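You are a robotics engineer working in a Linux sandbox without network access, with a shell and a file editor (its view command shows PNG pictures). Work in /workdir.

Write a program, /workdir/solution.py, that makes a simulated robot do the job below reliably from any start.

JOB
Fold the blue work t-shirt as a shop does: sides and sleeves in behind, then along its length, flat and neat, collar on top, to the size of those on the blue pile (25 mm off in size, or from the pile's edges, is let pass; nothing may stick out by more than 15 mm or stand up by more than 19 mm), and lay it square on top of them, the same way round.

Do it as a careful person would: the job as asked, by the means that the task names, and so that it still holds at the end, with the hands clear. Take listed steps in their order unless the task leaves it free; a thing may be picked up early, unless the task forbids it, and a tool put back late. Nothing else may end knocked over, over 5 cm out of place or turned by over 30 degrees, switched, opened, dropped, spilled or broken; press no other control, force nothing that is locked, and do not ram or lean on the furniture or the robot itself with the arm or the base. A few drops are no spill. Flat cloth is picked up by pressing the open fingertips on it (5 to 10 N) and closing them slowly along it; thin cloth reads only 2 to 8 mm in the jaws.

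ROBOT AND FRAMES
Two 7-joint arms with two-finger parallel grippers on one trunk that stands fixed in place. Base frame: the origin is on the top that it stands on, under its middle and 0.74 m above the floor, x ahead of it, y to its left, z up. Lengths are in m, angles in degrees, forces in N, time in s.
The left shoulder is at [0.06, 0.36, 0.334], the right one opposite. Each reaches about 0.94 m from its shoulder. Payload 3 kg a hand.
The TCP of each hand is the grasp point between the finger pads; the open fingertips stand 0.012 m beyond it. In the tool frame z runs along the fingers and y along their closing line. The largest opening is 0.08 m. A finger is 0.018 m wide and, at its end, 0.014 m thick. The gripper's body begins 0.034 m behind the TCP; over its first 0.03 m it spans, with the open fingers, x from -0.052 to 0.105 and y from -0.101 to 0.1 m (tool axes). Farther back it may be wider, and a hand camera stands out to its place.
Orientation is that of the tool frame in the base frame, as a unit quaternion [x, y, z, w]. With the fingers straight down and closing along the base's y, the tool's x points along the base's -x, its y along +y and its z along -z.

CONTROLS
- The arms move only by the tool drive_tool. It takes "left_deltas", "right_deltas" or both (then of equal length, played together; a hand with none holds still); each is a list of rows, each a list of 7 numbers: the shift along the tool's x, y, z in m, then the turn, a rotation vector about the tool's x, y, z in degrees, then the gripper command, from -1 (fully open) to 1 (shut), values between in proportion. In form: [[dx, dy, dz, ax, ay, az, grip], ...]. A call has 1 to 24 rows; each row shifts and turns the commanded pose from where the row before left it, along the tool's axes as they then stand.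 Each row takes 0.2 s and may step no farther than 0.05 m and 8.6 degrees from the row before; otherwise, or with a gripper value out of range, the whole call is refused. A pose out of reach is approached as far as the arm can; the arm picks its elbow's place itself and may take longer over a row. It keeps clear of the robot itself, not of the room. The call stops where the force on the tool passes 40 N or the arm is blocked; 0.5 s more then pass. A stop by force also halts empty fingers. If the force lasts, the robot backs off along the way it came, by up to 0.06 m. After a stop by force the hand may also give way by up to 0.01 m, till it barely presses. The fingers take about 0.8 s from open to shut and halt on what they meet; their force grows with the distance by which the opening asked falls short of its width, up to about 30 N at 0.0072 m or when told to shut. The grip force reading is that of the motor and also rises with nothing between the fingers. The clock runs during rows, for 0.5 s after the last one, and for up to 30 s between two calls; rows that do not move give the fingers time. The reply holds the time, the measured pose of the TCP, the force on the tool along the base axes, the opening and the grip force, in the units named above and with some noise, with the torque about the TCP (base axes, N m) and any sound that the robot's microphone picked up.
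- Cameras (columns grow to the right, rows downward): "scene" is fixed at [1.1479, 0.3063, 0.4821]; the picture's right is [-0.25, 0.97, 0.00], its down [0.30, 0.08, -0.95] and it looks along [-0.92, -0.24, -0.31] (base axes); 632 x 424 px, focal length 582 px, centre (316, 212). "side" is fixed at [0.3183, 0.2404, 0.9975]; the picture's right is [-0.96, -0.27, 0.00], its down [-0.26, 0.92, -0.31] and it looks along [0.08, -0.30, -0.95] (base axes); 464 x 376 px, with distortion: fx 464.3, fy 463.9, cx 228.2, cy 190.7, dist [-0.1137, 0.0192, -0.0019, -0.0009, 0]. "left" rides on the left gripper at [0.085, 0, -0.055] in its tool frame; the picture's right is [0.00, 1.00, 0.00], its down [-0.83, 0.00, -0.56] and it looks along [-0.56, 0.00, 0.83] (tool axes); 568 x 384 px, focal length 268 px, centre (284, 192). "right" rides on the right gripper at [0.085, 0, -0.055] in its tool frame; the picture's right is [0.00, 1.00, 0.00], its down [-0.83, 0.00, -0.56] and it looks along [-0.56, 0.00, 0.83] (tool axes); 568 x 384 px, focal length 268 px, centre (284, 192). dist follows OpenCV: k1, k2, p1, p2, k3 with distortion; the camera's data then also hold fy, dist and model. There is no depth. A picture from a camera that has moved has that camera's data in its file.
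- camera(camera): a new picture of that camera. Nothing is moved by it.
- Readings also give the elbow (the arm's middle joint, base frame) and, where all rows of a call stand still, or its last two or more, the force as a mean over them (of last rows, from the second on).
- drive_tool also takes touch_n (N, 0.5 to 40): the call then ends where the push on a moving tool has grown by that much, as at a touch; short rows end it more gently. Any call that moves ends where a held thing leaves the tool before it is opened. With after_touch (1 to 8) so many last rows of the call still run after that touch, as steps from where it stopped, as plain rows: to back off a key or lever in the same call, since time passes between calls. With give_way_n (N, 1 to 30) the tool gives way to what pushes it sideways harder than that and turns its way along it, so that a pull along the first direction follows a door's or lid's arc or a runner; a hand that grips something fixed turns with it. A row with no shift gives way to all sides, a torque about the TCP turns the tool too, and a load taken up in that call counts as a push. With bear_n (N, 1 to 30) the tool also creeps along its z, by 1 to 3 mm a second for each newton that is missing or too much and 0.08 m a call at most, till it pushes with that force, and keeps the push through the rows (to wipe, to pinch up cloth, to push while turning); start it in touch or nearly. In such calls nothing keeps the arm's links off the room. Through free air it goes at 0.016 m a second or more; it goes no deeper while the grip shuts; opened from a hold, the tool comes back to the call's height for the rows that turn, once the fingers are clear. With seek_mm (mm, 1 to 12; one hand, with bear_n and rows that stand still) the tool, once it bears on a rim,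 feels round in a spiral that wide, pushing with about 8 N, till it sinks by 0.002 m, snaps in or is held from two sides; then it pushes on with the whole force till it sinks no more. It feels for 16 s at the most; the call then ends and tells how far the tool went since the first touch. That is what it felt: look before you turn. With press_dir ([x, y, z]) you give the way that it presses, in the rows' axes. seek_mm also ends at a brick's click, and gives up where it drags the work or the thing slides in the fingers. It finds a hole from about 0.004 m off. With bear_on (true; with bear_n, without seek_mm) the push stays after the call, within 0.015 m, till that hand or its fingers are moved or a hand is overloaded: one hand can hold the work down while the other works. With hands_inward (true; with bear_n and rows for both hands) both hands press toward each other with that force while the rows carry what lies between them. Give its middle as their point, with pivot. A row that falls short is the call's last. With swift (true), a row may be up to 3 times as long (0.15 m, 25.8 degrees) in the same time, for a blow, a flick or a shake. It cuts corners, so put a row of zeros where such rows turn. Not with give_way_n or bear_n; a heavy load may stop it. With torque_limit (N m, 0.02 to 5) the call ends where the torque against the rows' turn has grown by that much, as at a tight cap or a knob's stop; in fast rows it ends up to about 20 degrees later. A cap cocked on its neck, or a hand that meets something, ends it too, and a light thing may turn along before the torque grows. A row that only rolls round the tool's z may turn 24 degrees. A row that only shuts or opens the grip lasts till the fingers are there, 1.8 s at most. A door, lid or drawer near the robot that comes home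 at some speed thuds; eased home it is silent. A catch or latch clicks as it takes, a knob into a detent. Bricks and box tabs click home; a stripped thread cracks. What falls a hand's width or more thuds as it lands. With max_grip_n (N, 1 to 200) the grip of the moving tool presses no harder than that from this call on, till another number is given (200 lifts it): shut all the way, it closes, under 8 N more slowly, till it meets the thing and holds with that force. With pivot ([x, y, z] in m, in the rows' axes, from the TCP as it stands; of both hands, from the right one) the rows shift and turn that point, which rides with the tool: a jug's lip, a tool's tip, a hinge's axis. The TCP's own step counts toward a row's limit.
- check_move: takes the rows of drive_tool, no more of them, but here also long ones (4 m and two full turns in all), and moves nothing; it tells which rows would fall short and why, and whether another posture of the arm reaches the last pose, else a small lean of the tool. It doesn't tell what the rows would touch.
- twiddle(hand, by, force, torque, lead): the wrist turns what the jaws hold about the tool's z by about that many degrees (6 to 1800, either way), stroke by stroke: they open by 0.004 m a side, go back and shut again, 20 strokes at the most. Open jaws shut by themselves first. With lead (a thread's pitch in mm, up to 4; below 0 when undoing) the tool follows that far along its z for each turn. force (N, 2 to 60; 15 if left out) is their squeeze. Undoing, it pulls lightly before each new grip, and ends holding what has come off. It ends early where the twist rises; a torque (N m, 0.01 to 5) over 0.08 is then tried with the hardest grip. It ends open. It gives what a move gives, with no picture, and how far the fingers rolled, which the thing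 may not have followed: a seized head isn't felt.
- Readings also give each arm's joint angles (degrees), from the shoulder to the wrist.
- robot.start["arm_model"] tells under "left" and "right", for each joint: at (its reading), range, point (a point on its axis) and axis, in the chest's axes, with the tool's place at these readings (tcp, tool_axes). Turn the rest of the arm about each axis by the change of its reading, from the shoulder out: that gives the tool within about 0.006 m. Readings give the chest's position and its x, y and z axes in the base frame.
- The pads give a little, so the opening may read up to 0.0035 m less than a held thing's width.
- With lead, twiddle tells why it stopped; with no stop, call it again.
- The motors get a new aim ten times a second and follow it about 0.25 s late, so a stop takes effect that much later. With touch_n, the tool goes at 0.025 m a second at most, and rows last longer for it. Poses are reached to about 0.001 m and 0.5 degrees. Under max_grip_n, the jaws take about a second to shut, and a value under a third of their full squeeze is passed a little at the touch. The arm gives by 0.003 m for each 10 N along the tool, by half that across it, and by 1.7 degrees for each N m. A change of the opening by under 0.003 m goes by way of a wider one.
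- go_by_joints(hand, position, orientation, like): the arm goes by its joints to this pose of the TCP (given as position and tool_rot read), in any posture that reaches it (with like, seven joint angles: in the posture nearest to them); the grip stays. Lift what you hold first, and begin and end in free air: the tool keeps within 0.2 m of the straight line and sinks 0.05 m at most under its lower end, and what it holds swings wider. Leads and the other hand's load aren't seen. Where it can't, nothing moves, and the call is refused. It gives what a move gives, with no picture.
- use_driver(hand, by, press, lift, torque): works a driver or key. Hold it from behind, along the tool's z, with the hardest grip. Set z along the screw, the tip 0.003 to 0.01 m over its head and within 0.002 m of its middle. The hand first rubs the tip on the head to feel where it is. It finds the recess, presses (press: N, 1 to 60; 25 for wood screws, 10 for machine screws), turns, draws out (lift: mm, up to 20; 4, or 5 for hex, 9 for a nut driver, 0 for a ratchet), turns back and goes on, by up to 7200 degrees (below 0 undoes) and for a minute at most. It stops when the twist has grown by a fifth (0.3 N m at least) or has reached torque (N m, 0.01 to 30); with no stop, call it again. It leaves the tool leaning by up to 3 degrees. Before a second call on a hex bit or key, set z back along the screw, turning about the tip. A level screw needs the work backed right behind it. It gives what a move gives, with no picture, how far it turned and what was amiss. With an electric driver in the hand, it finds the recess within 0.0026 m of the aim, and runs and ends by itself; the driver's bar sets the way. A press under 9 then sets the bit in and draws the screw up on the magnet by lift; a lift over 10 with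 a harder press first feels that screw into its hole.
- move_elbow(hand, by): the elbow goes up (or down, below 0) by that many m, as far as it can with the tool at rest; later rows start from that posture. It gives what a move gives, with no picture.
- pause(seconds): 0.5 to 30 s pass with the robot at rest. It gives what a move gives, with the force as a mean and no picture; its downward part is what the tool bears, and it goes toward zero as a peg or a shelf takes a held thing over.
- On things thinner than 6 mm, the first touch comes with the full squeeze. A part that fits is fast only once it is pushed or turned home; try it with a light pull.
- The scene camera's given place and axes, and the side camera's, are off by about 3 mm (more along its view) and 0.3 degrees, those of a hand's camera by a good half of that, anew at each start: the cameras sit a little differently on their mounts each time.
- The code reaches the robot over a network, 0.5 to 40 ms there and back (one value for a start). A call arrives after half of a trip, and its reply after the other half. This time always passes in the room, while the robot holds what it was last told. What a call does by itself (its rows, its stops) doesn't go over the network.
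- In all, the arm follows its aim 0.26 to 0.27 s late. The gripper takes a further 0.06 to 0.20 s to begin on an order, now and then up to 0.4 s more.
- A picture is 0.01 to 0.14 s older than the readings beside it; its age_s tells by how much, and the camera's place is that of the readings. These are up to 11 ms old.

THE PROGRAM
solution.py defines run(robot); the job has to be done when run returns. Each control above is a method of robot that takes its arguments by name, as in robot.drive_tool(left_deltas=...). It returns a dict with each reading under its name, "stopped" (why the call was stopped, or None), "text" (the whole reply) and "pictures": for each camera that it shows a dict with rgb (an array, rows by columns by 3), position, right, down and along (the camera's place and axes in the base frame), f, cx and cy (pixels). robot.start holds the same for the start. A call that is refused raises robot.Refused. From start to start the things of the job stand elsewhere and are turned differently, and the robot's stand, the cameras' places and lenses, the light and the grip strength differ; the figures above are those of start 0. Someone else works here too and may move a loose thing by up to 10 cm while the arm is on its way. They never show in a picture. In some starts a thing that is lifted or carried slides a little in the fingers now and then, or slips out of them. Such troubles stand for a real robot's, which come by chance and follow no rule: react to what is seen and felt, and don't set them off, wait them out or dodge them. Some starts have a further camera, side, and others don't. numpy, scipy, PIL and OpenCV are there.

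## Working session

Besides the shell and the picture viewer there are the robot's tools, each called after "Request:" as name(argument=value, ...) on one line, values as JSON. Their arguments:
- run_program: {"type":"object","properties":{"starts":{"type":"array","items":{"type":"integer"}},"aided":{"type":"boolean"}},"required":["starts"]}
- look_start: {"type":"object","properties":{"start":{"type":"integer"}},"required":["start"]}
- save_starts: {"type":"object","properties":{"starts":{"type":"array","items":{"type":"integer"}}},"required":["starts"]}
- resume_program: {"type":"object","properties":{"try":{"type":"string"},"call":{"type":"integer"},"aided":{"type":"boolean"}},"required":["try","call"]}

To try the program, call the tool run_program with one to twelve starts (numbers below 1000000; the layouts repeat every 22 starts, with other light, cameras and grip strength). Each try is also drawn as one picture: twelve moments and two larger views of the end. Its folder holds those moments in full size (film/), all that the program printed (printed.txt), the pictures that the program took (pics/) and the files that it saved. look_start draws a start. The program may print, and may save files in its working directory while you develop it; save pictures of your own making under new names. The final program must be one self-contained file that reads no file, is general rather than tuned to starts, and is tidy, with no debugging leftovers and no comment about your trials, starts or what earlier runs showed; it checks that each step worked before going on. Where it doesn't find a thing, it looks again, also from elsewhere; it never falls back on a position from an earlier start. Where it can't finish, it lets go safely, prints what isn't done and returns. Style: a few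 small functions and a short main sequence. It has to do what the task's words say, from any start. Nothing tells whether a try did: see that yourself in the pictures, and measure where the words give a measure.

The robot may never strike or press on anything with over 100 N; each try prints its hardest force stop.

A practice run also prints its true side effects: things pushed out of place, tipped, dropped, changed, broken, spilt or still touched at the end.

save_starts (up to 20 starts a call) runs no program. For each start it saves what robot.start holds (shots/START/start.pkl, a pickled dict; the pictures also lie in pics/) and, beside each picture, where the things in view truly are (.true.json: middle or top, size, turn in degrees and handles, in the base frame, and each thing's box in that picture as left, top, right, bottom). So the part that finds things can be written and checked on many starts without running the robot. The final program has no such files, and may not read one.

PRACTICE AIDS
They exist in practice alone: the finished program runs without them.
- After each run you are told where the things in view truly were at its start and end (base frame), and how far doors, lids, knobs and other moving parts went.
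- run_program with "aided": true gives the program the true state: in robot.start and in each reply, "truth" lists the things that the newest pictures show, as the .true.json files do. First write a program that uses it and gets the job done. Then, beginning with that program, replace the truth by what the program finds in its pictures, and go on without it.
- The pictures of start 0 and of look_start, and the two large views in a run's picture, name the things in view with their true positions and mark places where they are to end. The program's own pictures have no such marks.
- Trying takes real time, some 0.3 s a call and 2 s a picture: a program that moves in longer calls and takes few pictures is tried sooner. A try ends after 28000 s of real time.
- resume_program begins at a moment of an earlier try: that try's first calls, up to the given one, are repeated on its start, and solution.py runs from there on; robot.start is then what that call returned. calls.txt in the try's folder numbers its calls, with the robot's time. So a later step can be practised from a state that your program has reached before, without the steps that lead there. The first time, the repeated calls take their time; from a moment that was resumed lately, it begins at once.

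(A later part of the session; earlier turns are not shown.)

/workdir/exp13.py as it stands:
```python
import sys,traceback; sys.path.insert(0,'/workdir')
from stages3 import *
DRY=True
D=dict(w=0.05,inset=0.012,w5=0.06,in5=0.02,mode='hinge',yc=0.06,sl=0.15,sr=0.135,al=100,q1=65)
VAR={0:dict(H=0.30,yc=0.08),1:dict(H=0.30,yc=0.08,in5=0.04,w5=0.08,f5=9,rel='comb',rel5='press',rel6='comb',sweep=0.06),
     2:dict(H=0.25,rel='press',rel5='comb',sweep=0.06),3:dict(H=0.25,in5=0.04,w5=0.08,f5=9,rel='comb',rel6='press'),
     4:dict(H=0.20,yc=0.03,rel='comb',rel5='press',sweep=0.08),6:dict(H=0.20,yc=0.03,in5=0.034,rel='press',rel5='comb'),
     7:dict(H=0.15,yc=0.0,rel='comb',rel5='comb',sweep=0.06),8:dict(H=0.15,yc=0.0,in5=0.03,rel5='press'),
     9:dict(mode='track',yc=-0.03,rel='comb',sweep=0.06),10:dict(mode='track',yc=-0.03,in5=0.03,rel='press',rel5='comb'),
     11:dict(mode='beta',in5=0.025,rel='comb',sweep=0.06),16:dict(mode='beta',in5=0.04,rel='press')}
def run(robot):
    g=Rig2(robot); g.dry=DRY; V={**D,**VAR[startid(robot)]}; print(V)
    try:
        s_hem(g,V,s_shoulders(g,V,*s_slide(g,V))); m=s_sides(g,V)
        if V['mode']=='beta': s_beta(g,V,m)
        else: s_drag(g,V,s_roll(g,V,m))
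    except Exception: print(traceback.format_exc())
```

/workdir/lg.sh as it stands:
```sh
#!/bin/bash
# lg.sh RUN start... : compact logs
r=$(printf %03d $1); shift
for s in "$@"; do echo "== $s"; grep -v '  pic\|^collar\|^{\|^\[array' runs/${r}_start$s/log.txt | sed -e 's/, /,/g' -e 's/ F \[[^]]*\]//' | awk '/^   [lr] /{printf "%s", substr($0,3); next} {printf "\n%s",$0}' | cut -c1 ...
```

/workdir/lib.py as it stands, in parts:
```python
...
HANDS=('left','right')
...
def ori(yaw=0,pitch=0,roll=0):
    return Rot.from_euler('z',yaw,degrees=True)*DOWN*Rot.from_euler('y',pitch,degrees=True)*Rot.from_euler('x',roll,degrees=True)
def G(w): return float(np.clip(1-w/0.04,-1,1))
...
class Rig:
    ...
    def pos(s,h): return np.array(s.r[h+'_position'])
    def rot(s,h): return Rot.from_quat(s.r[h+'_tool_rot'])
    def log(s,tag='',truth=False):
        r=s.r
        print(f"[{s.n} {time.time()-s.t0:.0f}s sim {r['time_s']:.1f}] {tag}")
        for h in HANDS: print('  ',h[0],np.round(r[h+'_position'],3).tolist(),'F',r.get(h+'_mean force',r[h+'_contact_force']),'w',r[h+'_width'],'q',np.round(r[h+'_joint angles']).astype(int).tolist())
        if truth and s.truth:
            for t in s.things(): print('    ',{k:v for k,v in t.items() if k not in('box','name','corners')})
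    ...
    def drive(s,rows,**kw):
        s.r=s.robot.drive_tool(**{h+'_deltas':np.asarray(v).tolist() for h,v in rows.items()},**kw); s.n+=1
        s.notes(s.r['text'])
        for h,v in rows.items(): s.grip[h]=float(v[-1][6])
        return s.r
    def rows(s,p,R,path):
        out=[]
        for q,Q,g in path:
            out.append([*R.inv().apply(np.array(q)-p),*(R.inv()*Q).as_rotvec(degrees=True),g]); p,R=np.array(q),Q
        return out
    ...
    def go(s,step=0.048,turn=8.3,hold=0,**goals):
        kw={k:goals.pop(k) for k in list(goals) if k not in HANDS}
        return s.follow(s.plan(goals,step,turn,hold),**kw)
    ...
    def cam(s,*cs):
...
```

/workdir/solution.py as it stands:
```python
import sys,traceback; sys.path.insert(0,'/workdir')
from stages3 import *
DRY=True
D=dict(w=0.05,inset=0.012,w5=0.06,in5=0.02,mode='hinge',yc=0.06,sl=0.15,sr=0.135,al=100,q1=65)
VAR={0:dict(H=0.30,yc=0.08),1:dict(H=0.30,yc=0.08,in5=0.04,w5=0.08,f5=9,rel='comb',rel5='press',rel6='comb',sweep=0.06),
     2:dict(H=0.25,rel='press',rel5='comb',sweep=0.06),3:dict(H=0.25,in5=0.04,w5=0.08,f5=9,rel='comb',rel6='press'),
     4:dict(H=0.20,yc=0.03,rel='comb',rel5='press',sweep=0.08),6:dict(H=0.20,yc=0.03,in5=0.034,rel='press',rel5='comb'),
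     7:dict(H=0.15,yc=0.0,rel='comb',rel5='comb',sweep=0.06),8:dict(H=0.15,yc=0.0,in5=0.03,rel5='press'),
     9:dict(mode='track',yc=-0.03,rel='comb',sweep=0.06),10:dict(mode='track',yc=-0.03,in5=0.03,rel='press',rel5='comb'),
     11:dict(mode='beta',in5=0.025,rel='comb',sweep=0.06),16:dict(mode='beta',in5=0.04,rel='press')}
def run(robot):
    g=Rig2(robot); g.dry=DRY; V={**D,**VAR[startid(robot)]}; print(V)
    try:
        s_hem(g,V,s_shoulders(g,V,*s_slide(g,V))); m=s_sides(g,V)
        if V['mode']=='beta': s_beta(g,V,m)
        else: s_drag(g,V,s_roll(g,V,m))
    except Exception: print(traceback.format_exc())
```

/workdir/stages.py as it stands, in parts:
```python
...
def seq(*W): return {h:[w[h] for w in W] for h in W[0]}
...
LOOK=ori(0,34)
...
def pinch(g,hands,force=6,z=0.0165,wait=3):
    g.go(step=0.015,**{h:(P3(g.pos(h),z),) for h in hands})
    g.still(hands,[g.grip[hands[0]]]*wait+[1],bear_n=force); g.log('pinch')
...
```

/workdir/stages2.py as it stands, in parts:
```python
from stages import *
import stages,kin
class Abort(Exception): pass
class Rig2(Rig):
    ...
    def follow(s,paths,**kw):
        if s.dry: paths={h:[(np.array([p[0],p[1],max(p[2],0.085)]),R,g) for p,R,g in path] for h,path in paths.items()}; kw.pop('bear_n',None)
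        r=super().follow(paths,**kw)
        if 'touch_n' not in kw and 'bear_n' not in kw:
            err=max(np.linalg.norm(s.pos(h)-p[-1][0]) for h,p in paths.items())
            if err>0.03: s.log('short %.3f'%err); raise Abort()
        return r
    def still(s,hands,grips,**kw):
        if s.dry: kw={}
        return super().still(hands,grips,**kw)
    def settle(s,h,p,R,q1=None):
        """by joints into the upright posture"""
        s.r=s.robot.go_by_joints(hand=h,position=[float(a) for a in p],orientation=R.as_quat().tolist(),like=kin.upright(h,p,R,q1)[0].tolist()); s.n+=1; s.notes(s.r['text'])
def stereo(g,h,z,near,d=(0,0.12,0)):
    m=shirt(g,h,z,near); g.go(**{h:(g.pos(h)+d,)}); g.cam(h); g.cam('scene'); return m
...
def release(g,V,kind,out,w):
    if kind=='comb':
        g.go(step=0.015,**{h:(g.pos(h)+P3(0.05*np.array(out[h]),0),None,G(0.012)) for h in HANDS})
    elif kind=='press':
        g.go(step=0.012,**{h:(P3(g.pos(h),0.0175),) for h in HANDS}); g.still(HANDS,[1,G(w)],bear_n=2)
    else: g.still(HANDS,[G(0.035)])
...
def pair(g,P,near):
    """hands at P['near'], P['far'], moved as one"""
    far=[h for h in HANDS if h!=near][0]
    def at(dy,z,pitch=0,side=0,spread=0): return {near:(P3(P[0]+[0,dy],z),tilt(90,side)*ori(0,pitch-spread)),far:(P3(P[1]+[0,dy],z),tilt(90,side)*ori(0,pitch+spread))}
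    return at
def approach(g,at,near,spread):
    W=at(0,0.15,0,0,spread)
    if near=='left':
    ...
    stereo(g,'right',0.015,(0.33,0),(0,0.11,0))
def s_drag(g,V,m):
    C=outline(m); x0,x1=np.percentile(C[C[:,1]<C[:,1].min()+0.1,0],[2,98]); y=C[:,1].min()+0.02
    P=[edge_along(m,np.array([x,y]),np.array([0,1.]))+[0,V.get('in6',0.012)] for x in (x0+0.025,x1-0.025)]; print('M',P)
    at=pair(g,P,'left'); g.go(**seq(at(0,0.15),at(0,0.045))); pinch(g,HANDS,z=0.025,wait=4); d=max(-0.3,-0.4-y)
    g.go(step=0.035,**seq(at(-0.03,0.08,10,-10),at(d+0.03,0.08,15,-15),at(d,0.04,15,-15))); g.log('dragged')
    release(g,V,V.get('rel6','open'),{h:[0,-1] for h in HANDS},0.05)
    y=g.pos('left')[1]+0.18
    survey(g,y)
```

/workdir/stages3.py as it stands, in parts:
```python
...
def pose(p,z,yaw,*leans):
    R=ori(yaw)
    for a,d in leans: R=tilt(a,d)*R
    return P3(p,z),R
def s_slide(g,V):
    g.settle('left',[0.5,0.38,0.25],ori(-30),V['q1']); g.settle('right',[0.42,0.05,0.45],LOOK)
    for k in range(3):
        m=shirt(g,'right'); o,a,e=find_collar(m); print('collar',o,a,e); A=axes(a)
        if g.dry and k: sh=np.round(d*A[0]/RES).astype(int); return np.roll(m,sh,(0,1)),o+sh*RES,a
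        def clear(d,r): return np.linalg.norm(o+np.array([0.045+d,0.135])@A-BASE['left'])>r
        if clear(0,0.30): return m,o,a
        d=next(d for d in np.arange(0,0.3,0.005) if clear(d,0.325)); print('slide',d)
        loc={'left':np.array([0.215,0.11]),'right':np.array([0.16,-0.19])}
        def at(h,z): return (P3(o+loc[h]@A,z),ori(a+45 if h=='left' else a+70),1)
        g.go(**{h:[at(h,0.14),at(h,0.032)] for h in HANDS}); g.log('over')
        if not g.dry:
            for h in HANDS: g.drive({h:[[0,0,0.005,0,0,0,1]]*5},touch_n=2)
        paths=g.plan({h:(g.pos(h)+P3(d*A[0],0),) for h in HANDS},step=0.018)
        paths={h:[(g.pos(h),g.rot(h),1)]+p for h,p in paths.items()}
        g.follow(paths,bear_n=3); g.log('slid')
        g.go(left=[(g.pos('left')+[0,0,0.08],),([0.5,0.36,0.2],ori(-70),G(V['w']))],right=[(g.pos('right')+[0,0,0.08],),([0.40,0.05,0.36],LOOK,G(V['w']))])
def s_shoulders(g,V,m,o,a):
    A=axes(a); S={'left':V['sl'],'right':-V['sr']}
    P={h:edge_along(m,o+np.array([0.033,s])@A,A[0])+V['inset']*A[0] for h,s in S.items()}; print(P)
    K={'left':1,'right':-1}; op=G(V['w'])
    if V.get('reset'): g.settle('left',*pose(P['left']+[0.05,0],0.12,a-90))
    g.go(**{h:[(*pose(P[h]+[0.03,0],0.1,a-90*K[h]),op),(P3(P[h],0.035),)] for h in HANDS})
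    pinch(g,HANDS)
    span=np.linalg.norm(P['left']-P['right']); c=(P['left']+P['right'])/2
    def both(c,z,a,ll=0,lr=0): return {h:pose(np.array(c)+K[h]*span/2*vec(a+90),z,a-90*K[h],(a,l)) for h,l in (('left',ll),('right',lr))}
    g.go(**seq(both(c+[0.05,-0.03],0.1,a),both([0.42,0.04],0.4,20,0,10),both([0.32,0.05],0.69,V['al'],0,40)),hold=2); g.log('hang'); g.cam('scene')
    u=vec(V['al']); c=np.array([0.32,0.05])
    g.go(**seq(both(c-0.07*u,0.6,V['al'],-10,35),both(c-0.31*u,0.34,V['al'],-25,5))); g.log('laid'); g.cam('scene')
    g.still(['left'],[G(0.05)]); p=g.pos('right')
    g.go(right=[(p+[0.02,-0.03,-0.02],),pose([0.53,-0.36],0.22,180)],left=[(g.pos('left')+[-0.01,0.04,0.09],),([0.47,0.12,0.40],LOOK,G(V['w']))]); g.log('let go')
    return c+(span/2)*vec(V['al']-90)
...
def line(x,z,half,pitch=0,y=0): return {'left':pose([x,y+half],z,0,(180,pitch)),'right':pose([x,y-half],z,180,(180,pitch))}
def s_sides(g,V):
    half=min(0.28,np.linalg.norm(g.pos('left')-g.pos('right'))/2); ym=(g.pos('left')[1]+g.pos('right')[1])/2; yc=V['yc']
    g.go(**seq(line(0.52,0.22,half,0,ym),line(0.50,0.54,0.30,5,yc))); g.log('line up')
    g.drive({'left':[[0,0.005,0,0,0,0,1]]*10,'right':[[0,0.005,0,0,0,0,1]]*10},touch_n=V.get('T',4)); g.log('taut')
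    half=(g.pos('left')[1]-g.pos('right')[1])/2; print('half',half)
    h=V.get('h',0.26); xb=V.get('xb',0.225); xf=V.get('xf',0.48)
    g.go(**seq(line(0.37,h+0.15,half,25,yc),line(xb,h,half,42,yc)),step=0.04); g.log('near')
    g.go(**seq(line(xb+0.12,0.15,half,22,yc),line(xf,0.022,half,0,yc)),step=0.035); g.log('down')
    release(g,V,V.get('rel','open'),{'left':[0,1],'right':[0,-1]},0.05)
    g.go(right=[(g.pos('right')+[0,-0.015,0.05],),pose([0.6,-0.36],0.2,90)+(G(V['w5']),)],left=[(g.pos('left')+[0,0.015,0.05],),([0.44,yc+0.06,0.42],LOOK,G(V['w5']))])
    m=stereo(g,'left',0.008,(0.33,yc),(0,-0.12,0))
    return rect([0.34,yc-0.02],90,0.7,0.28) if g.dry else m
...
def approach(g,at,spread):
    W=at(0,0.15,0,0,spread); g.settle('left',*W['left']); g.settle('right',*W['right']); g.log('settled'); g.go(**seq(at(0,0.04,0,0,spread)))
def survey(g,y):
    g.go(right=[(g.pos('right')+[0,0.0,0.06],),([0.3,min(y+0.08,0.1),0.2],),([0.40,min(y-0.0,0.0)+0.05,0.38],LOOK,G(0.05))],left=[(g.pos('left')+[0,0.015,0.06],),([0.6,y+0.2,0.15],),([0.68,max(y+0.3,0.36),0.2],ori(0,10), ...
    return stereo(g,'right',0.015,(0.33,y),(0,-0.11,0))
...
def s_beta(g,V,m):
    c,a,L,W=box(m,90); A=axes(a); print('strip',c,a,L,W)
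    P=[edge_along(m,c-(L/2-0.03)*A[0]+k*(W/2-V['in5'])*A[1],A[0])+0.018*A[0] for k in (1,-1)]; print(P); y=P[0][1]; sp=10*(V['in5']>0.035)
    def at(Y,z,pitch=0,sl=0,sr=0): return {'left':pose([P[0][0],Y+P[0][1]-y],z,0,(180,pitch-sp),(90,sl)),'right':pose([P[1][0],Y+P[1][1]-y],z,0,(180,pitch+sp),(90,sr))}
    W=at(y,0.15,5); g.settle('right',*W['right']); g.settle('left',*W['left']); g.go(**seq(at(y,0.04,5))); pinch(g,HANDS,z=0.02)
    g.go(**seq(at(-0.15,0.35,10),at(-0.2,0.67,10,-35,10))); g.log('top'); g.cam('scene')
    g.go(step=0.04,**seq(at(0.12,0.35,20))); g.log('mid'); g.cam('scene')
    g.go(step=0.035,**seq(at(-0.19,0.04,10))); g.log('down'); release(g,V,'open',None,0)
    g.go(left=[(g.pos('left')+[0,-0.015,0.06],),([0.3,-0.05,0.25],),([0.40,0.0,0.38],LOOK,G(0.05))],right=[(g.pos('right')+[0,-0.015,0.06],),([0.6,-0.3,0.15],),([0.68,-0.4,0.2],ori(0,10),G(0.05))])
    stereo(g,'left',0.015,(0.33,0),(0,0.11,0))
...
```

```bash
cd /workdir && python3 - <<'E'
s=open('stages3.py').read()
s=s.replace("g.settle('left',[0.5,0.38,0.25],ori(-30),V['q1'])","g.settle('left',[0.5,0.38,0.25],ori(-30))")
s=s.replace("    if V.get('reset'): g.settle('left',*pose(P['left']+[0.05,0],0.12,a-90))","    g.settle('left',*pose(P['left']+[0.04,0],0.13,a-90),V['q1'])")
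s=s.replace("([0.5,0.36,0.2],ori(-70),G(V['w']))","([0.55,0.34,0.16],None,G(V['w']))")
s=s.replace("line(xb,h,half,42,yc)","line(xb,h,half,46,yc)")
s=s.replace("""    g.go(right=[(g.pos('right')+[0,0.0,0.06],),""","""    g.go(right=[(g.pos('right')+[0,-0.01,0.06],),""")
s=s.replace("([0.6,y+0.2,0.15],),([0.68,max(y+0.3,0.36),0.2]","([0.6,y+0.22,0.15],),([0.68,max(y+0.33,0.4),0.2]")
s=s.replace("[0.3,min(y+0.08,0.1),0.2]","[0.27,min(y+0.08,0.1),0.16]")
open('stages3.py','w').write(s)
s=open('exp13.py').read()
s=s.replace("q1=65)","q1=55)").replace("H=0.15,yc=0.0,","H=0.15,yc=-0.03,")
open('exp13.py','w').write(s)
E
cp exp13.py solution.py; for i in 0 1 2 3 4 6 7 8 9 10 11 16; do python3 fitk.py $i runs/011_start$i/pics/003_right.png; done; ./lg.sh 999 0 1 2 3 4 6 7 8 9 10 11 16 | grep '??\|==\|Err\|hang' | grep -v "'0.01"
```

```text
== 0
    ?? {'limr': '0.005 q4 row6'}  [[0.47,0.09,0.08],[0.26,-0.13,0.08]]
    ?? {'limr': '0.005 q4 row0'}  [[0.55,0.34,0.16],[0.4,0.05,0.36]]
[12 1s sim 25.1] hang l [0.18,0.025,0.69] w 0.003 q [36,-25,21,87,10,116,70] r [0.46,0.075,0.69] w 0.003 q [60,0,-24,76,36,85,-151]
== 1
[12 1s sim 24.5] hang l [0.18,0.025,0.69] w 0.003 q [38,-25,20,87,9,116,70] r [0.46,0.075,0.69] w 0.003 q [59,0,-23,76,36,85,-151]
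    ?? {'arms': '0.007 4-6 row0'}  [[0.68,0.57,0.2],[0.4,0.05,0.38]]
== 2
[12 1s sim 25.3] hang l [0.18,0.025,0.69] w 0.003 q [41,-24,18,87,8,116,71] r [0.46,0.075,0.69] w 0.003 q [52,0,-16,76,36,85,-151]
== 3
[12 1s sim 25.1] hang l [0.18,0.025,0.69] w 0.003 q [40,-24,19,87,9,116,71] r [0.46,0.075,0.69] w 0.003 q [54,0,-18,76,36,85,-151]
    ?? {'arms': '0.020 4-6 row0'}  [[0.45,0.22,0.08],[0.23,0.22,0.08]]
    ?? {'arms': '0.020 4-6 row0'}  [[0.45,0.22,0.08],[0.23,0.22,0.08]]
== 4
[12 1s sim 24.9] hang l [0.18,0.025,0.69] w 0.003 q [39,-24,19,87,9,116,71] r [0.46,0.075,0.69] w 0.003 q [56,0,-20,76,36,85,-151]
== 6
[12 1s sim 24.5] hang l [0.18,0.025,0.69] w 0.003 q [39,-24,19,87,9,116,71] r [0.46,0.075,0.69] w 0.003 q [57,0,-21,76,36,85,-151]
    ?? {'arms': '-0.010 4-6 row16'}  [[0.45,0.31,0.08],[0.24,0.31,0.08]]
    ?? {'arms': '-0.010 4-6 row0'}  [[0.45,0.36,0.08],[0.24,0.36,0.08]]
    ?? {'arms': '-0.015 4-6 row0'}  [[0.68,0.51,0.2],[0.4,0.05,0.38]]
== 7
[12 1s sim 24.7] hang l [0.18,0.025,0.69] w 0.003 q [38,-25,20,87,9,116,70] r [0.46,0.075,0.69] w 0.003 q [58,0,-22,76,36,85,-151]
    ?? {'limr': '0.003 q4 row5'}  [[0.46,-0.18,0.16],[0.22,-0.18,0.16]]
    ?? {'arms': '-0.001 0-7 row0','postr': '0.008  row4'}  [[0.46,0.4,0.08],[0.22,0.4,0.08]]
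    ?? {'arms': '0.003 0-7 row0','postr': '0.009  row0'}  [[0.68,0.55,0.2],[0.4,0.05,0.38]]
== 8
[12 1s sim 25.1] hang l [0.18,0.025,0.69] w 0.003 q [40,-24,19,87,9,116,71] r [0.46,0.075,0.69] w 0.003 q [54,0,-18,76,36,85,-151]
    ?? {'arms': '-0.005 4-6 row11'}  [[0.45,0.35,0.08],[0.23,0.35,0.08]]
    ?? {'arms': '-0.003 4-6 row0'}  [[0.45,0.35,0.08],[0.23,0.35,0.08]]
    ?? {'arms': '-0.003 4-6 row0'}  [[0.45,0.35,0.08],[0.23,0.35,0.08]]
    ?? {'arms': '-0.008 4-6 row0'}  [[0.68,0.5,0.2],[0.4,0.05,0.38]]
== 9
[12 1s sim 25.1] hang l [0.18,0.025,0.69] w 0.003 q [40,-24,19,87,8,116,71] r [0.46,0.075,0.69] w 0.003 q [53,0,-17,76,36,85,-151]
== 10
    ?? {'limr': '0.005 q4 row9'}  [[0.41,0.12,0.08],[0.19,-0.08,0.08]]
    ?? {'limr': '0.001 q4 row6'}  [[0.47,0.08,0.08],[0.24,-0.12,0.08]]
    ?? {'limr': '0.001 q4 row0'}  [[0.55,0.34,0.16],[0.4,0.05,0.36]]
[12 1s sim 24.7] hang l [0.18,0.025,0.69] w 0.003 q [36,-25,21,87,10,117,69] r [0.46,0.075,0.69] w 0.003 q [31,0,5,76,35,85,-151]
    ?? joints right {'arms': '0.020 4-6'}
    ?? {'arms': '-0.002 4-6 row11'}  [[0.45,0.28,0.08],[0.23,0.28,0.08]]
    ?? {'arms': '-0.003 4-6 row3'}  [[0.45,0.33,0.08],[0.23,0.33,0.08]]
    ?? {'arms': '-0.007 4-6 row0'}  [[0.68,0.48,0.2],[0.4,0.05,0.38]]
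== 11
[12 1s sim 25.5] hang l [0.18,0.025,0.69] w 0.003 q [40,-24,19,87,8,116,71] r [0.46,0.075,0.69] w 0.003 q [53,0,-16,76,36,85,-151]
    ?? joints left {'arms': '-0.004 6-4'}
    ?? {'arms': '0.002 6-4 row0'}  [[0.23,-0.29,0.08],[0.45,-0.29,0.08]]
    ?? {'arms': '-0.012 6-4 row4'}  [[0.23,-0.2,0.67],[0.45,-0.2,0.67]]
    ?? {'arms': '0.020 7-4 row0'}  [[0.23,0.12,0.35],[0.45,0.12,0.35]]
== 16
[12 1s sim 25.7] hang l [0.18,0.025,0.69] w 0.003 q [40,-24,19,87,9,116,71] r [0.46,0.075,0.69] w 0.003 q [55,0,-19,76,36,85,-151]
    ?? {'arms': '0.007 6-4 row5'}  [[0.24,-0.2,0.67],[0.44,-0.2,0.67]]
```

Request:
run_program(starts=[0,1,4,6,7,8,10,11,16], aided=true)

```text
start 0: the program ran to its end; ended at 101 s after 55 calls; force stops 0; side effects: none; picture: runs/013_start0/film.png
truly, at the start (base frame, m): blue work t-shirt middle [0.313, 0.057, 0.016], its own corners (two of the hem, then the upper outer ends) [[0.307, -0.207, 0.002], [0.347, 0.244, 0.002], [0.387, 0.236, 0.029], [0.187, -0.102, 0.001]], the middle of its top edge [0.14, 0.18, 0.002], 45% lying open; folded work t-shirt middle [0.305, 0.6, 0.029], turned 96.0 degrees; folded work t-shirt middle [0.291, 0.588, 0.009], turned 94.0 degrees
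truly, at the end (base frame, m): blue work t-shirt middle [0.313, 0.057, 0.016], its own corners (two of the hem, then the upper outer ends) [[0.307, -0.207, 0.002], [0.347, 0.244, 0.002], [0.387, 0.236, 0.029], [0.187, -0.102, 0.001]], the middle of its top edge [0.14, 0.18, 0.002], 45% lying open; folded work t-shirt middle [0.305, 0.6, 0.029], turned 96.0 degrees; folded work t-shirt middle [0.291, 0.588, 0.009], turned 94.0 degrees

start 1: the program ran to its end; ended at 115 s after 61 calls; force stops 0; side effects: none; picture: runs/013_start1/film.png
truly, at the start (base frame, m): blue work t-shirt middle [0.343, 0.13, 0.016], its own corners (two of the hem, then the upper outer ends) [[0.287, -0.128, 0.002], [0.412, 0.307, 0.002], [0.45, 0.292, 0.029], [0.19, -0.001, 0.001]], the middle of its top edge [0.197, 0.284, 0.002], 45% lying open; folded work t-shirt middle [0.267, 0.69, 0.029], turned 104.0 degrees; folded work t-shirt middle [0.255, 0.679, 0.009], turned 101.0 degrees
truly, at the end (base frame, m): blue work t-shirt middle [0.343, 0.13, 0.016], its own corners (two of the hem, then the upper outer ends) [[0.287, -0.128, 0.002], [0.412, 0.307, 0.002], [0.45, 0.292, 0.029], [0.19, -0.001, 0.001]], the middle of its top edge [0.197, 0.284, 0.002], 45% lying open

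start 4: the program ran to its end; ended at 96 s after 51 calls; force stops 0; side effects: none; picture: runs/013_start4/film.png
truly, at the start (base frame, m): blue work t-shirt middle [0.348, 0.133, 0.016], its own corners (two of the hem, then the upper outer ends) [[0.319, -0.129, 0.002], [0.399, 0.317, 0.002], [0.438, 0.306, 0.029], [0.209, -0.014, 0.001]], the middle of its top edge [0.187, 0.271, 0.002], 45% lying open; folded work t-shirt middle [0.314, 0.7, 0.029], turned 82.0 degrees; folded work t-shirt middle [0.298, 0.701, 0.009], turned 79.0 degrees
truly, at the end (base frame, m): blue work t-shirt middle [0.348, 0.133, 0.016], its own corners (two of the hem, then the upper outer ends) [[0.319, -0.129, 0.002], [0.399, 0.317, 0.002], [0.438, 0.306, 0.029], [0.209, -0.014, 0.001]], the middle of its top edge [0.187, 0.271, 0.002], 45% lying open

start 6: the program ran to its end; ended at 63 s after 34 calls; force stops 0; side effects: none; picture: runs/013_start6/film.png
truly, at the start (base frame, m): blue work t-shirt middle [0.4, 0.058, 0.016], its own corners (two of the hem, then the upper outer ends) [[0.431, -0.204, 0.002], [0.407, 0.248, 0.002], [0.447, 0.246, 0.029], [0.298, -0.117, 0.001]], the middle of its top edge [0.211, 0.155, 0.002], 45% lying open; folded work t-shirt middle [0.306, 0.607, 0.029], turned 96.0 degrees; folded work t-shirt middle [0.292, 0.595, 0.009], turned 93.0 degrees
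truly, at the end (base frame, m): blue work t-shirt middle [0.4, 0.058, 0.016], its own corners (two of the hem, then the upper outer ends) [[0.431, -0.204, 0.002], [0.407, 0.248, 0.002], [0.447, 0.246, 0.029], [0.298, -0.117, 0.001]], the middle of its top edge [0.211, 0.155, 0.002], 45% lying open

start 7: the program ran to its end; ended at 93 s after 50 calls; force stops 0; side effects: none; picture: runs/013_start7/film.png
truly, at the start (base frame, m): blue work t-shirt middle [0.356, 0.062, 0.016], its own corners (two of the hem, then the upper outer ends) [[0.352, -0.202, 0.002], [0.388, 0.249, 0.002], [0.428, 0.242, 0.029], [0.231, -0.097, 0.001]], the middle of its top edge [0.182, 0.184, 0.002], 45% lying open; folded work t-shirt middle [0.258, 0.623, 0.029], turned 105.0 degrees; folded work t-shirt middle [0.246, 0.613, 0.009], turned 102.0 degrees
truly, at the end (base frame, m): blue work t-shirt middle [0.356, 0.062, 0.016], its own corners (two of the hem, then the upper outer ends) [[0.352, -0.202, 0.002], [0.388, 0.249, 0.002], [0.428, 0.242, 0.029], [0.231, -0.097, 0.001]], the middle of its top edge [0.182, 0.184, 0.002], 45% lying open

start 8: the program ran to its end; ended at 62 s after 33 calls; force stops 0; side effects: none; picture: runs/013_start8/film.png
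truly, at the start (base frame, m): blue work t-shirt middle [0.357, 0.101, 0.016], its own corners (two of the hem, then the upper outer ends) [[0.377, -0.162, 0.002], [0.372, 0.29, 0.002], [0.412, 0.287, 0.029], [0.248, -0.069, 0.001]], the middle of its top edge [0.172, 0.206, 0.002], 45% lying open; folded work t-shirt middle [0.289, 0.683, 0.029], turned 87.0 degrees; folded work t-shirt middle [0.273, 0.684, 0.009], turned 84.0 degrees
truly, at the end (base frame, m): blue work t-shirt middle [0.357, 0.101, 0.016], its own corners (two of the hem, then the upper outer ends) [[0.377, -0.162, 0.002], [0.372, 0.29, 0.002], [0.412, 0.287, 0.029], [0.248, -0.069, 0.001]], the middle of its top edge [0.172, 0.206, 0.002], 45% lying open

start 10: the program ran to its end; ended at 63 s after 34 calls; force stops 0; side effects: none; picture: runs/013_start10/film.png
truly, at the start (base frame, m): blue work t-shirt middle [0.36, 0.021, 0.016], its own corners (two of the hem, then the upper outer ends) [[0.341, -0.243, 0.002], [0.402, 0.206, 0.002], [0.442, 0.196, 0.029], [0.227, -0.132, 0.001]], the middle of its top edge [0.192, 0.151, 0.002], 45% lying open; folded work t-shirt middle [0.257, 0.619, 0.029], turned 89.0 degrees; folded work t-shirt middle [0.24, 0.617, 0.009], turned 87.0 degrees
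truly, at the end (base frame, m): blue work t-shirt middle [0.36, 0.021, 0.016], its own corners (two of the hem, then the upper outer ends) [[0.341, -0.243, 0.002], [0.402, 0.206, 0.002], [0.442, 0.196, 0.029], [0.227, -0.132, 0.001]], the middle of its top edge [0.192, 0.151, 0.002], 45% lying open

start 11: the program ran to its end; ended at 72 s after 38 calls; force stops 0; side effects: none; picture: runs/013_start11/film.png
truly, at the start (base frame, m): blue work t-shirt middle [0.338, 0.137, 0.016], its own corners (two of the hem, then the upper outer ends) [[0.342, -0.127, 0.002], [0.364, 0.325, 0.002], [0.405, 0.319, 0.029], [0.219, -0.027, 0.001]], the middle of its top edge [0.16, 0.253, 0.002], 45% lying open; folded work t-shirt middle [0.202, 0.625, 0.029], turned 92.0 degrees; folded work t-shirt middle [0.185, 0.619, 0.009], turned 89.0 degrees
truly, at the end (base frame, m): blue work t-shirt middle [0.338, 0.137, 0.016], its own corners (two of the hem, then the upper outer ends) [[0.342, -0.127, 0.002], [0.364, 0.325, 0.002], [0.405, 0.319, 0.029], [0.219, -0.027, 0.001]], the middle of its top edge [0.16, 0.253, 0.002], 45% lying open

start 16: the program ran to its end; ended at 66 s after 34 calls; force stops 0; side effects: none; picture: runs/013_start16/film.png
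truly, at the start (base frame, m): blue work t-shirt middle [0.346, 0.065, 0.016], its own corners (two of the hem, then the upper outer ends) [[0.407, -0.192, 0.002], [0.331, 0.254, 0.002], [0.372, 0.257, 0.029], [0.265, -0.12, 0.001]], the middle of its top edge [0.147, 0.14, 0.002], 45% lying open; folded work t-shirt middle [0.317, 0.622, 0.029], turned 81.0 degrees; folded work t-shirt middle [0.301, 0.622, 0.009], turned 78.0 degrees
truly, at the end (base frame, m): blue work t-shirt middle [0.346, 0.065, 0.016], its own corners (two of the hem, then the upper outer ends) [[0.407, -0.192, 0.002], [0.331, 0.254, 0.002], [0.372, 0.257, 0.029], [0.265, -0.12, 0.001]], the middle of its top edge [0.147, 0.14, 0.002], 45% lying open
```

```bash
cd /workdir && ./lg.sh 13 0 1 4 6 7 8 10 11 16 | grep '!\|==\|short\|Refused' | cut -c1-220
```

```text
== 0
== 1
== 4
== 6
Refused: it found no way there; nothing moved
== 7
== 8
Refused: it found no way there; nothing moved
== 10
Refused: it found no way there; nothing moved
== 11
    if V['mode']=='beta': s_beta(g,V,m)
Refused: it found no way there; nothing moved
== 16
    if V['mode']=='beta': s_beta(g,V,m)
Refused: it found no way there; nothing moved
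```

```bash
cd /workdir && python3 - <<'E'
s=open('stages3.py').read()
s=s.replace("W=at(0,0.15,0,0,spread); g.settle('left',*W['left']); g.settle('right',*W['right']); g.log('settled'); g.go(**seq(at(0,0.04,0,0,spread)))",
 "W=at(0,0.15,0,0,spread); g.settle('left',W['left'][0]+[0.12,0.1,0],W['left'][1]); g.settle('right',*W['right']); g.log('settled'); g.go(**seq(at(0,0.09,0,0,spread),at(0,0.04,0,0,spread)))")
s=s.replace("W=at(y,0.15,5); g.settle('right',*W['right']); g.settle('left',*W['left']); g.go(**seq(at(y,0.04,5)))","W=at(y,0.15,5); g.settle('right',W['right'][0]+[0.15,-0.12,0],W['right'][1]); g.settle('left',W['left'][0]+[0.02,0.08,0],W['left'][1]); g.go(**seq(at(y,0.09,5),at(y,0.04,5)))")
open('stages3.py','w').write(s)
s=open('stages2.py').read()
s=s.replace("if err>0.03:","if err>0.05:")
open('stages2.py','w').write(s)
E
python3 fitk.py 11;  ./lg.sh 999 11 | tail -3
```

```text
    ?? {'arms': '0.018 6-4 row0'}  [[0.23,-0.19,0.08],[0.45,-0.19,0.08]]
    ?? {'arms': '0.010 6-4 row1'}  [[0.4,0.0,0.38],[0.68,-0.4,0.2]]
```

Request:
run_program(starts=[6,8,10,11,16], aided=true)

```text
start 6: the program ran to its end; ended at 90 s after 46 calls; force stops 0; side effects: none; picture: runs/014_start6/film.png
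truly, at the start (base frame, m): blue work t-shirt middle [0.4, 0.058, 0.016], its own corners (two of the hem, then the upper outer ends) [[0.431, -0.204, 0.002], [0.407, 0.248, 0.002], [0.447, 0.246, 0.029], [0.298, -0.117, 0.001]], the middle of its top edge [0.211, 0.155, 0.002], 45% lying open; folded work t-shirt middle [0.306, 0.607, 0.029], turned 96.0 degrees; folded work t-shirt middle [0.292, 0.595, 0.009], turned 93.0 degrees
truly, at the end (base frame, m): blue work t-shirt middle [0.4, 0.058, 0.016], its own corners (two of the hem, then the upper outer ends) [[0.431, -0.204, 0.002], [0.407, 0.248, 0.002], [0.447, 0.246, 0.029], [0.298, -0.117, 0.001]], the middle of its top edge [0.211, 0.155, 0.002], 45% lying open; folded work t-shirt middle [0.306, 0.607, 0.029], turned 96.0 degrees; folded work t-shirt middle [0.292, 0.595, 0.009], turned 93.0 degrees

start 8: the program ran to its end; ended at 89 s after 46 calls; force stops 0; side effects: none; picture: runs/014_start8/film.png
truly, at the start (base frame, m): blue work t-shirt middle [0.357, 0.101, 0.016], its own corners (two of the hem, then the upper outer ends) [[0.377, -0.162, 0.002], [0.372, 0.29, 0.002], [0.412, 0.287, 0.029], [0.248, -0.069, 0.001]], the middle of its top edge [0.172, 0.206, 0.002], 45% lying open; folded work t-shirt middle [0.289, 0.683, 0.029], turned 87.0 degrees; folded work t-shirt middle [0.273, 0.684, 0.009], turned 84.0 degrees
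truly, at the end (base frame, m): blue work t-shirt middle [0.357, 0.101, 0.016], its own corners (two of the hem, then the upper outer ends) [[0.377, -0.162, 0.002], [0.372, 0.29, 0.002], [0.412, 0.287, 0.029], [0.248, -0.069, 0.001]], the middle of its top edge [0.172, 0.206, 0.002], 45% lying open

start 10: the program ran to its end; ended at 76 s after 38 calls; force stops 0; side effects: none; picture: runs/014_start10/film.png
truly, at the start (base frame, m): blue work t-shirt middle [0.36, 0.021, 0.016], its own corners (two of the hem, then the upper outer ends) [[0.341, -0.243, 0.002], [0.402, 0.206, 0.002], [0.442, 0.196, 0.029], [0.227, -0.132, 0.001]], the middle of its top edge [0.192, 0.151, 0.002], 45% lying open; folded work t-shirt middle [0.257, 0.619, 0.029], turned 89.0 degrees; folded work t-shirt middle [0.24, 0.617, 0.009], turned 87.0 degrees
truly, at the end (base frame, m): blue work t-shirt middle [0.36, 0.021, 0.016], its own corners (two of the hem, then the upper outer ends) [[0.341, -0.243, 0.002], [0.402, 0.206, 0.002], [0.442, 0.196, 0.029], [0.227, -0.132, 0.001]], the middle of its top edge [0.192, 0.151, 0.002], 45% lying open

start 11: the program ran to its end; ended at 80 s after 42 calls; force stops 0; side effects: none; picture: runs/014_start11/film.png
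truly, at the start (base frame, m): blue work t-shirt middle [0.338, 0.137, 0.016], its own corners (two of the hem, then the upper outer ends) [[0.342, -0.127, 0.002], [0.364, 0.325, 0.002], [0.405, 0.319, 0.029], [0.219, -0.027, 0.001]], the middle of its top edge [0.16, 0.253, 0.002], 45% lying open; folded work t-shirt middle [0.202, 0.625, 0.029], turned 92.0 degrees; folded work t-shirt middle [0.185, 0.619, 0.009], turned 89.0 degrees
truly, at the end (base frame, m): blue work t-shirt middle [0.338, 0.137, 0.016], its own corners (two of the hem, then the upper outer ends) [[0.342, -0.127, 0.002], [0.364, 0.325, 0.002], [0.405, 0.319, 0.029], [0.219, -0.027, 0.001]], the middle of its top edge [0.16, 0.253, 0.002], 45% lying open

start 16: the program ran to its end; ended at 74 s after 38 calls; force stops 0; side effects: none; picture: runs/014_start16/film.png
truly, at the start (base frame, m): blue work t-shirt middle [0.346, 0.065, 0.016], its own corners (two of the hem, then the upper outer ends) [[0.407, -0.192, 0.002], [0.331, 0.254, 0.002], [0.372, 0.257, 0.029], [0.265, -0.12, 0.001]], the middle of its top edge [0.147, 0.14, 0.002], 45% lying open; folded work t-shirt middle [0.317, 0.622, 0.029], turned 81.0 degrees; folded work t-shirt middle [0.301, 0.622, 0.009], turned 78.0 degrees
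truly, at the end (base frame, m): blue work t-shirt middle [0.346, 0.065, 0.016], its own corners (two of the hem, then the upper outer ends) [[0.407, -0.192, 0.002], [0.331, 0.254, 0.002], [0.372, 0.257, 0.029], [0.265, -0.12, 0.001]], the middle of its top edge [0.147, 0.14, 0.002], 45% lying open
```

```bash
cd /workdir && ./lg.sh 14 6 8 10 11 16 | grep '!\|==\|short\|Refused' | cut -c1-220
```

```text
== 6
    ! 40 left hand out of reach,approached as far as the arm can: row 15 (row 15: the arm would meet the other arm; short by 0.01 m and 0.0 degrees)
    ! 41 right hand out of reach,approached as far as the arm can: row 3 (row 3: the arm would meet the other arm; short by 0.004 m and 0.0 degrees)
== 8
    ! 39 right hand out of reach,approached as far as the arm can: row 16 (row 16: the arm would meet the other arm; short by 0.006 m and 0.0 degrees)
== 10
    ! 38 right hand out of reach,approached as far as the arm can: row 4 (row 4: the arm would meet the other arm; short by 0.036 m and 1.0 degrees)
[38 77s sim 76.3] short 0.069 l [0.451,0.006,0.158] w 0.0002 q [109,35,-69,126,46,54,10] r [0.232,0.037,0.139] w 0.0 q [65,2,1,150,5,29,62]
    if err>0.05: s.log('short %.3f'%err); raise Abort()
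== 11
    ! 39 left hand out of reach,approached as far as the arm can: row 5 (row 5: the arm would meet the other arm; short by 0.014 m and 0.0 degrees)
    ! 40 left hand out of reach,approached as far as the arm can: row 1 (row 1: the arm would meet the robot's body; short by 0.008 m and 0.0 degrees)
    ! 42 left hand out of reach,approached as far as the arm can: row 3 (row 3: the arm would meet the other arm; short by 0.013 m and 0.0 degrees)
[42 87s sim 79.7] short 0.484 l [0.228,-0.236,0.187] w 0.0001 q [49,25,26,110,-6,50,77] r [0.456,-0.234,0.191] w 0.0 q [8,-6,9,148,4,45,14]
    if V['mode']=='beta': s_beta(g,V,m)
    if err>0.05: s.log('short %.3f'%err); raise Abort()
== 16
    ! 35 left hand out of reach,approached as far as the arm can: row 5 (row 5: the arm would meet the robot's body; short by 0.021 m and 0.0 degrees)
    ! 36 left hand out of reach,approached as far as the arm can: row 1 (row 1: the arm would meet the robot's body; short by 0.008 m and 0.0 degrees)
    ! 38 left hand out of reach,approached as far as the arm can: row 6 (row 6: the arm would meet the other arm; short by 0.026 m and 0.0 degrees)
[38 77s sim 74.3] short 0.377 l [0.243,-0.18,0.294] w 0.0001 q [54,6,18,117,-4,57,74] r [0.438,-0.167,0.314] w 0.0 q [10,-10,13,130,10,78,19]
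    if V['mode']=='beta': s_beta(g,V,m)
    if err>0.05: s.log('short %.3f'%err); raise Abort()
```

```bash
cd /workdir && python3 - <<'E'
s=open('stages3.py').read()
a=s.index("    def at(dy,z,pitch=0,side=0,spread=0)"); b=s.index("    return at\ndef approach")
s=s[:a]+"""    def at(dy,z,pitch=0,side=0,spread=0):
        k=np.clip((P[0][1]+dy-0.08)/0.2,0,1); n=np.clip((-0.03-P[0][1]-dy)/0.15,0,1)
        return {'right':pose(P[0]+[0,dy],z,180,(180,n*pitch-spread*(1-n)*(1-k)),(90,18*k)),'left':pose(P[1]+[0,dy],z,180,(180,max(n*pitch,12*k)+spread*(1-k)),(90,-10*k))}
"""+s[b:]
s=s.replace("([0.68,max(y+0.33,0.4),0.2],ori(0,10),G(0.05))","([0.68,max(y+0.33,0.4),0.2],None,G(0.05))")
s=s.replace("([0.40,min(y-0.0,0.0)+0.05,0.38],LOOK,G(0.05))","([0.32,min(y-0.0,0.0)+0.05,0.36],ori(180,20),G(0.05))")
s=s.replace("pose([0.6,-0.36],0.2,90)","pose([0.55,-0.36],0.2,180)")
a=s.index("    def at(Y,z,pitch"); b=s.index("def s_drag")
s=s[:a]+"""    def at(Y,z,pl=0,pr=0,sl=0,sr=0): return {'left':pose([P[0][0],Y+P[0][1]-y],z,180,(180,pl),(90,sl)),'right':pose([P[1][0],Y+P[1][1]-y],z,180,(180,pr),(90,sr))}
    W=at(y,0.15,0,10,-10,5); g.settle('right',W['right'][0]+[0.15,-0.12,0],W['right'][1]); g.settle('left',W['left'][0]+[0.02,0.08,0],W['left'][1]); g.go(**seq(at(y,0.09,0,10,-10,5),at(y,0.04,0,10,-10,5))); pinch(g,HANDS,z=0.02)
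    g.go(**seq(at(-0.1,0.22,0,15,-25,15),at(-0.1,0.45,0,15,-25,25),at(-0.15,0.67,0,10,-35,30))); g.log('top'); g.cam('scene')
    g.go(step=0.04,**seq(at(0.17,0.35,25,20,0,20))); g.log('mid'); g.cam('scene')
    g.go(step=0.035,**seq(at(-0.14,0.04,0,12,-10,5))); g.log('down'); release(g,V,'open',None,0)
    g.go(left=[(g.pos('left')+[0,-0.015,0.06],),([0.27,-0.05,0.2],),([0.32,0.0,0.36],ori(180,20),G(0.05))],right=[(g.pos('right')+[0,-0.015,0.06],),([0.6,-0.3,0.15],),([0.68,-0.4,0.2],None,G(0.05))])
    stereo(g,'left',0.015,(0.33,0),(0,0.11,0))
"""+s[b:]
open('stages3.py','w').write(s)
s=open('stages2.py').read()
a=s.index("        r=super().follow(paths,**kw)"); b=s.index("    def still")
s=s[:a]+"""        n=len(next(iter(paths.values()))); a=0; fresh=True; tries=0
        while a<n:
            m=int(np.ceil((n-a)/np.ceil((n-a)/24))); rows={h:np.array(s.rows(*((s.pos(h),s.rot(h)) if fresh else p[a-1][:2]),p[a:a+m])) for h,p in paths.items()}
            for r in rows.values(): r[0,:3]*=min(1,0.0499/(1e-9+np.linalg.norm(r[0,:3]))); r[0,3:6]*=min(1,8.59/(1e-9+np.linalg.norm(r[0,3:6])))
            s.drive(rows,**kw); k=re.search(r'out of reach[^\\n]*?row (\\d+)',s.r['text']); fresh=bool(k)
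            if s.r['stopped']:
                if 'touch_n' in kw: break
                s.log('stopped'); raise Abort()
            a+=int(k.group(1)) if k else m; tries+=fresh
            if tries>8: s.log('short'); raise Abort()
        return s.r
"""+s[b:]
s=s.replace("import stages,kin","import stages,kin,re")
open('stages2.py','w').write(s)
E
for i in 0 1 2 3 4 6 7 8 9 10 11 16; do python3 fitk.py $i runs/011_start$i/pics/003_right.png; done; ./lg.sh 999 0 1 2 3 4 6 7 8 9 10 11 16 | grep '??\|==\|Err' | grep -v 'row0'
```

```text
== 0
    ?? {'limr': '0.015 q4 row9'}  [[0.37,0.16,0.08],[0.15,-0.06,0.08]]
    ?? {'limr': '0.005 q4 row6'}  [[0.47,0.09,0.08],[0.26,-0.13,0.08]]
    ?? {'arms': '0.009 1-5 row9','postr': '0.010  row9'}  [[0.45,0.37,0.08],[0.23,0.37,0.08]]
== 1
    ?? {'arms': '0.015 1-5 row9','postr': '0.019  row9'}  [[0.45,0.37,0.08],[0.23,0.37,0.08]]
    ?? {'arms': '-0.001 0-5 row4','postr': '0.004  row4'}  [[0.45,0.42,0.08],[0.23,0.42,0.08]]
== 2
== 3
    ?? {'backr': '0.016  row3'}  [[0.32,-0.06,0.36]]
== 4
    ?? {'limr': '0.018 q4 row7'}  [[0.46,-0.17,0.21],[0.22,-0.17,0.21]]
== 6
    ?? {'arms': '0.020 5-6 row4'}  [[0.45,0.03,0.08],[0.24,0.03,0.08]]
    ?? {'arms': '0.015 5-6 row5'}  [[0.45,-0.17,0.21],[0.24,-0.17,0.21]]
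== 7
    ?? {'limr': '0.012 q7 row4'}  [[0.48,0.37,0.08],[0.48,-0.43,0.08]]
    ?? {'limr': '0.003 q4 row5'}  [[0.46,-0.18,0.16],[0.22,-0.18,0.16]]
    ?? {'arms': '0.003 1-5 row4','postr': '0.001  row4'}  [[0.46,0.4,0.08],[0.22,0.4,0.08]]
== 8
    ?? {'limr': '0.010 q4 row5'}  [[0.45,-0.18,0.16],[0.23,-0.18,0.16]]
== 9
== 10
    ?? {'limr': '0.005 q4 row9'}  [[0.41,0.12,0.08],[0.19,-0.08,0.08]]
    ?? {'limr': '0.001 q4 row6'}  [[0.47,0.08,0.08],[0.24,-0.12,0.08]]
== 11
== 16
    ?? {'limr': '0.015 q4 row8'}  [[0.37,0.18,0.08],[0.22,-0.09,0.08]]
    ?? {'arms': '0.019 6-5 row1'}  [[0.24,-0.14,0.08],[0.44,-0.14,0.08]]
```

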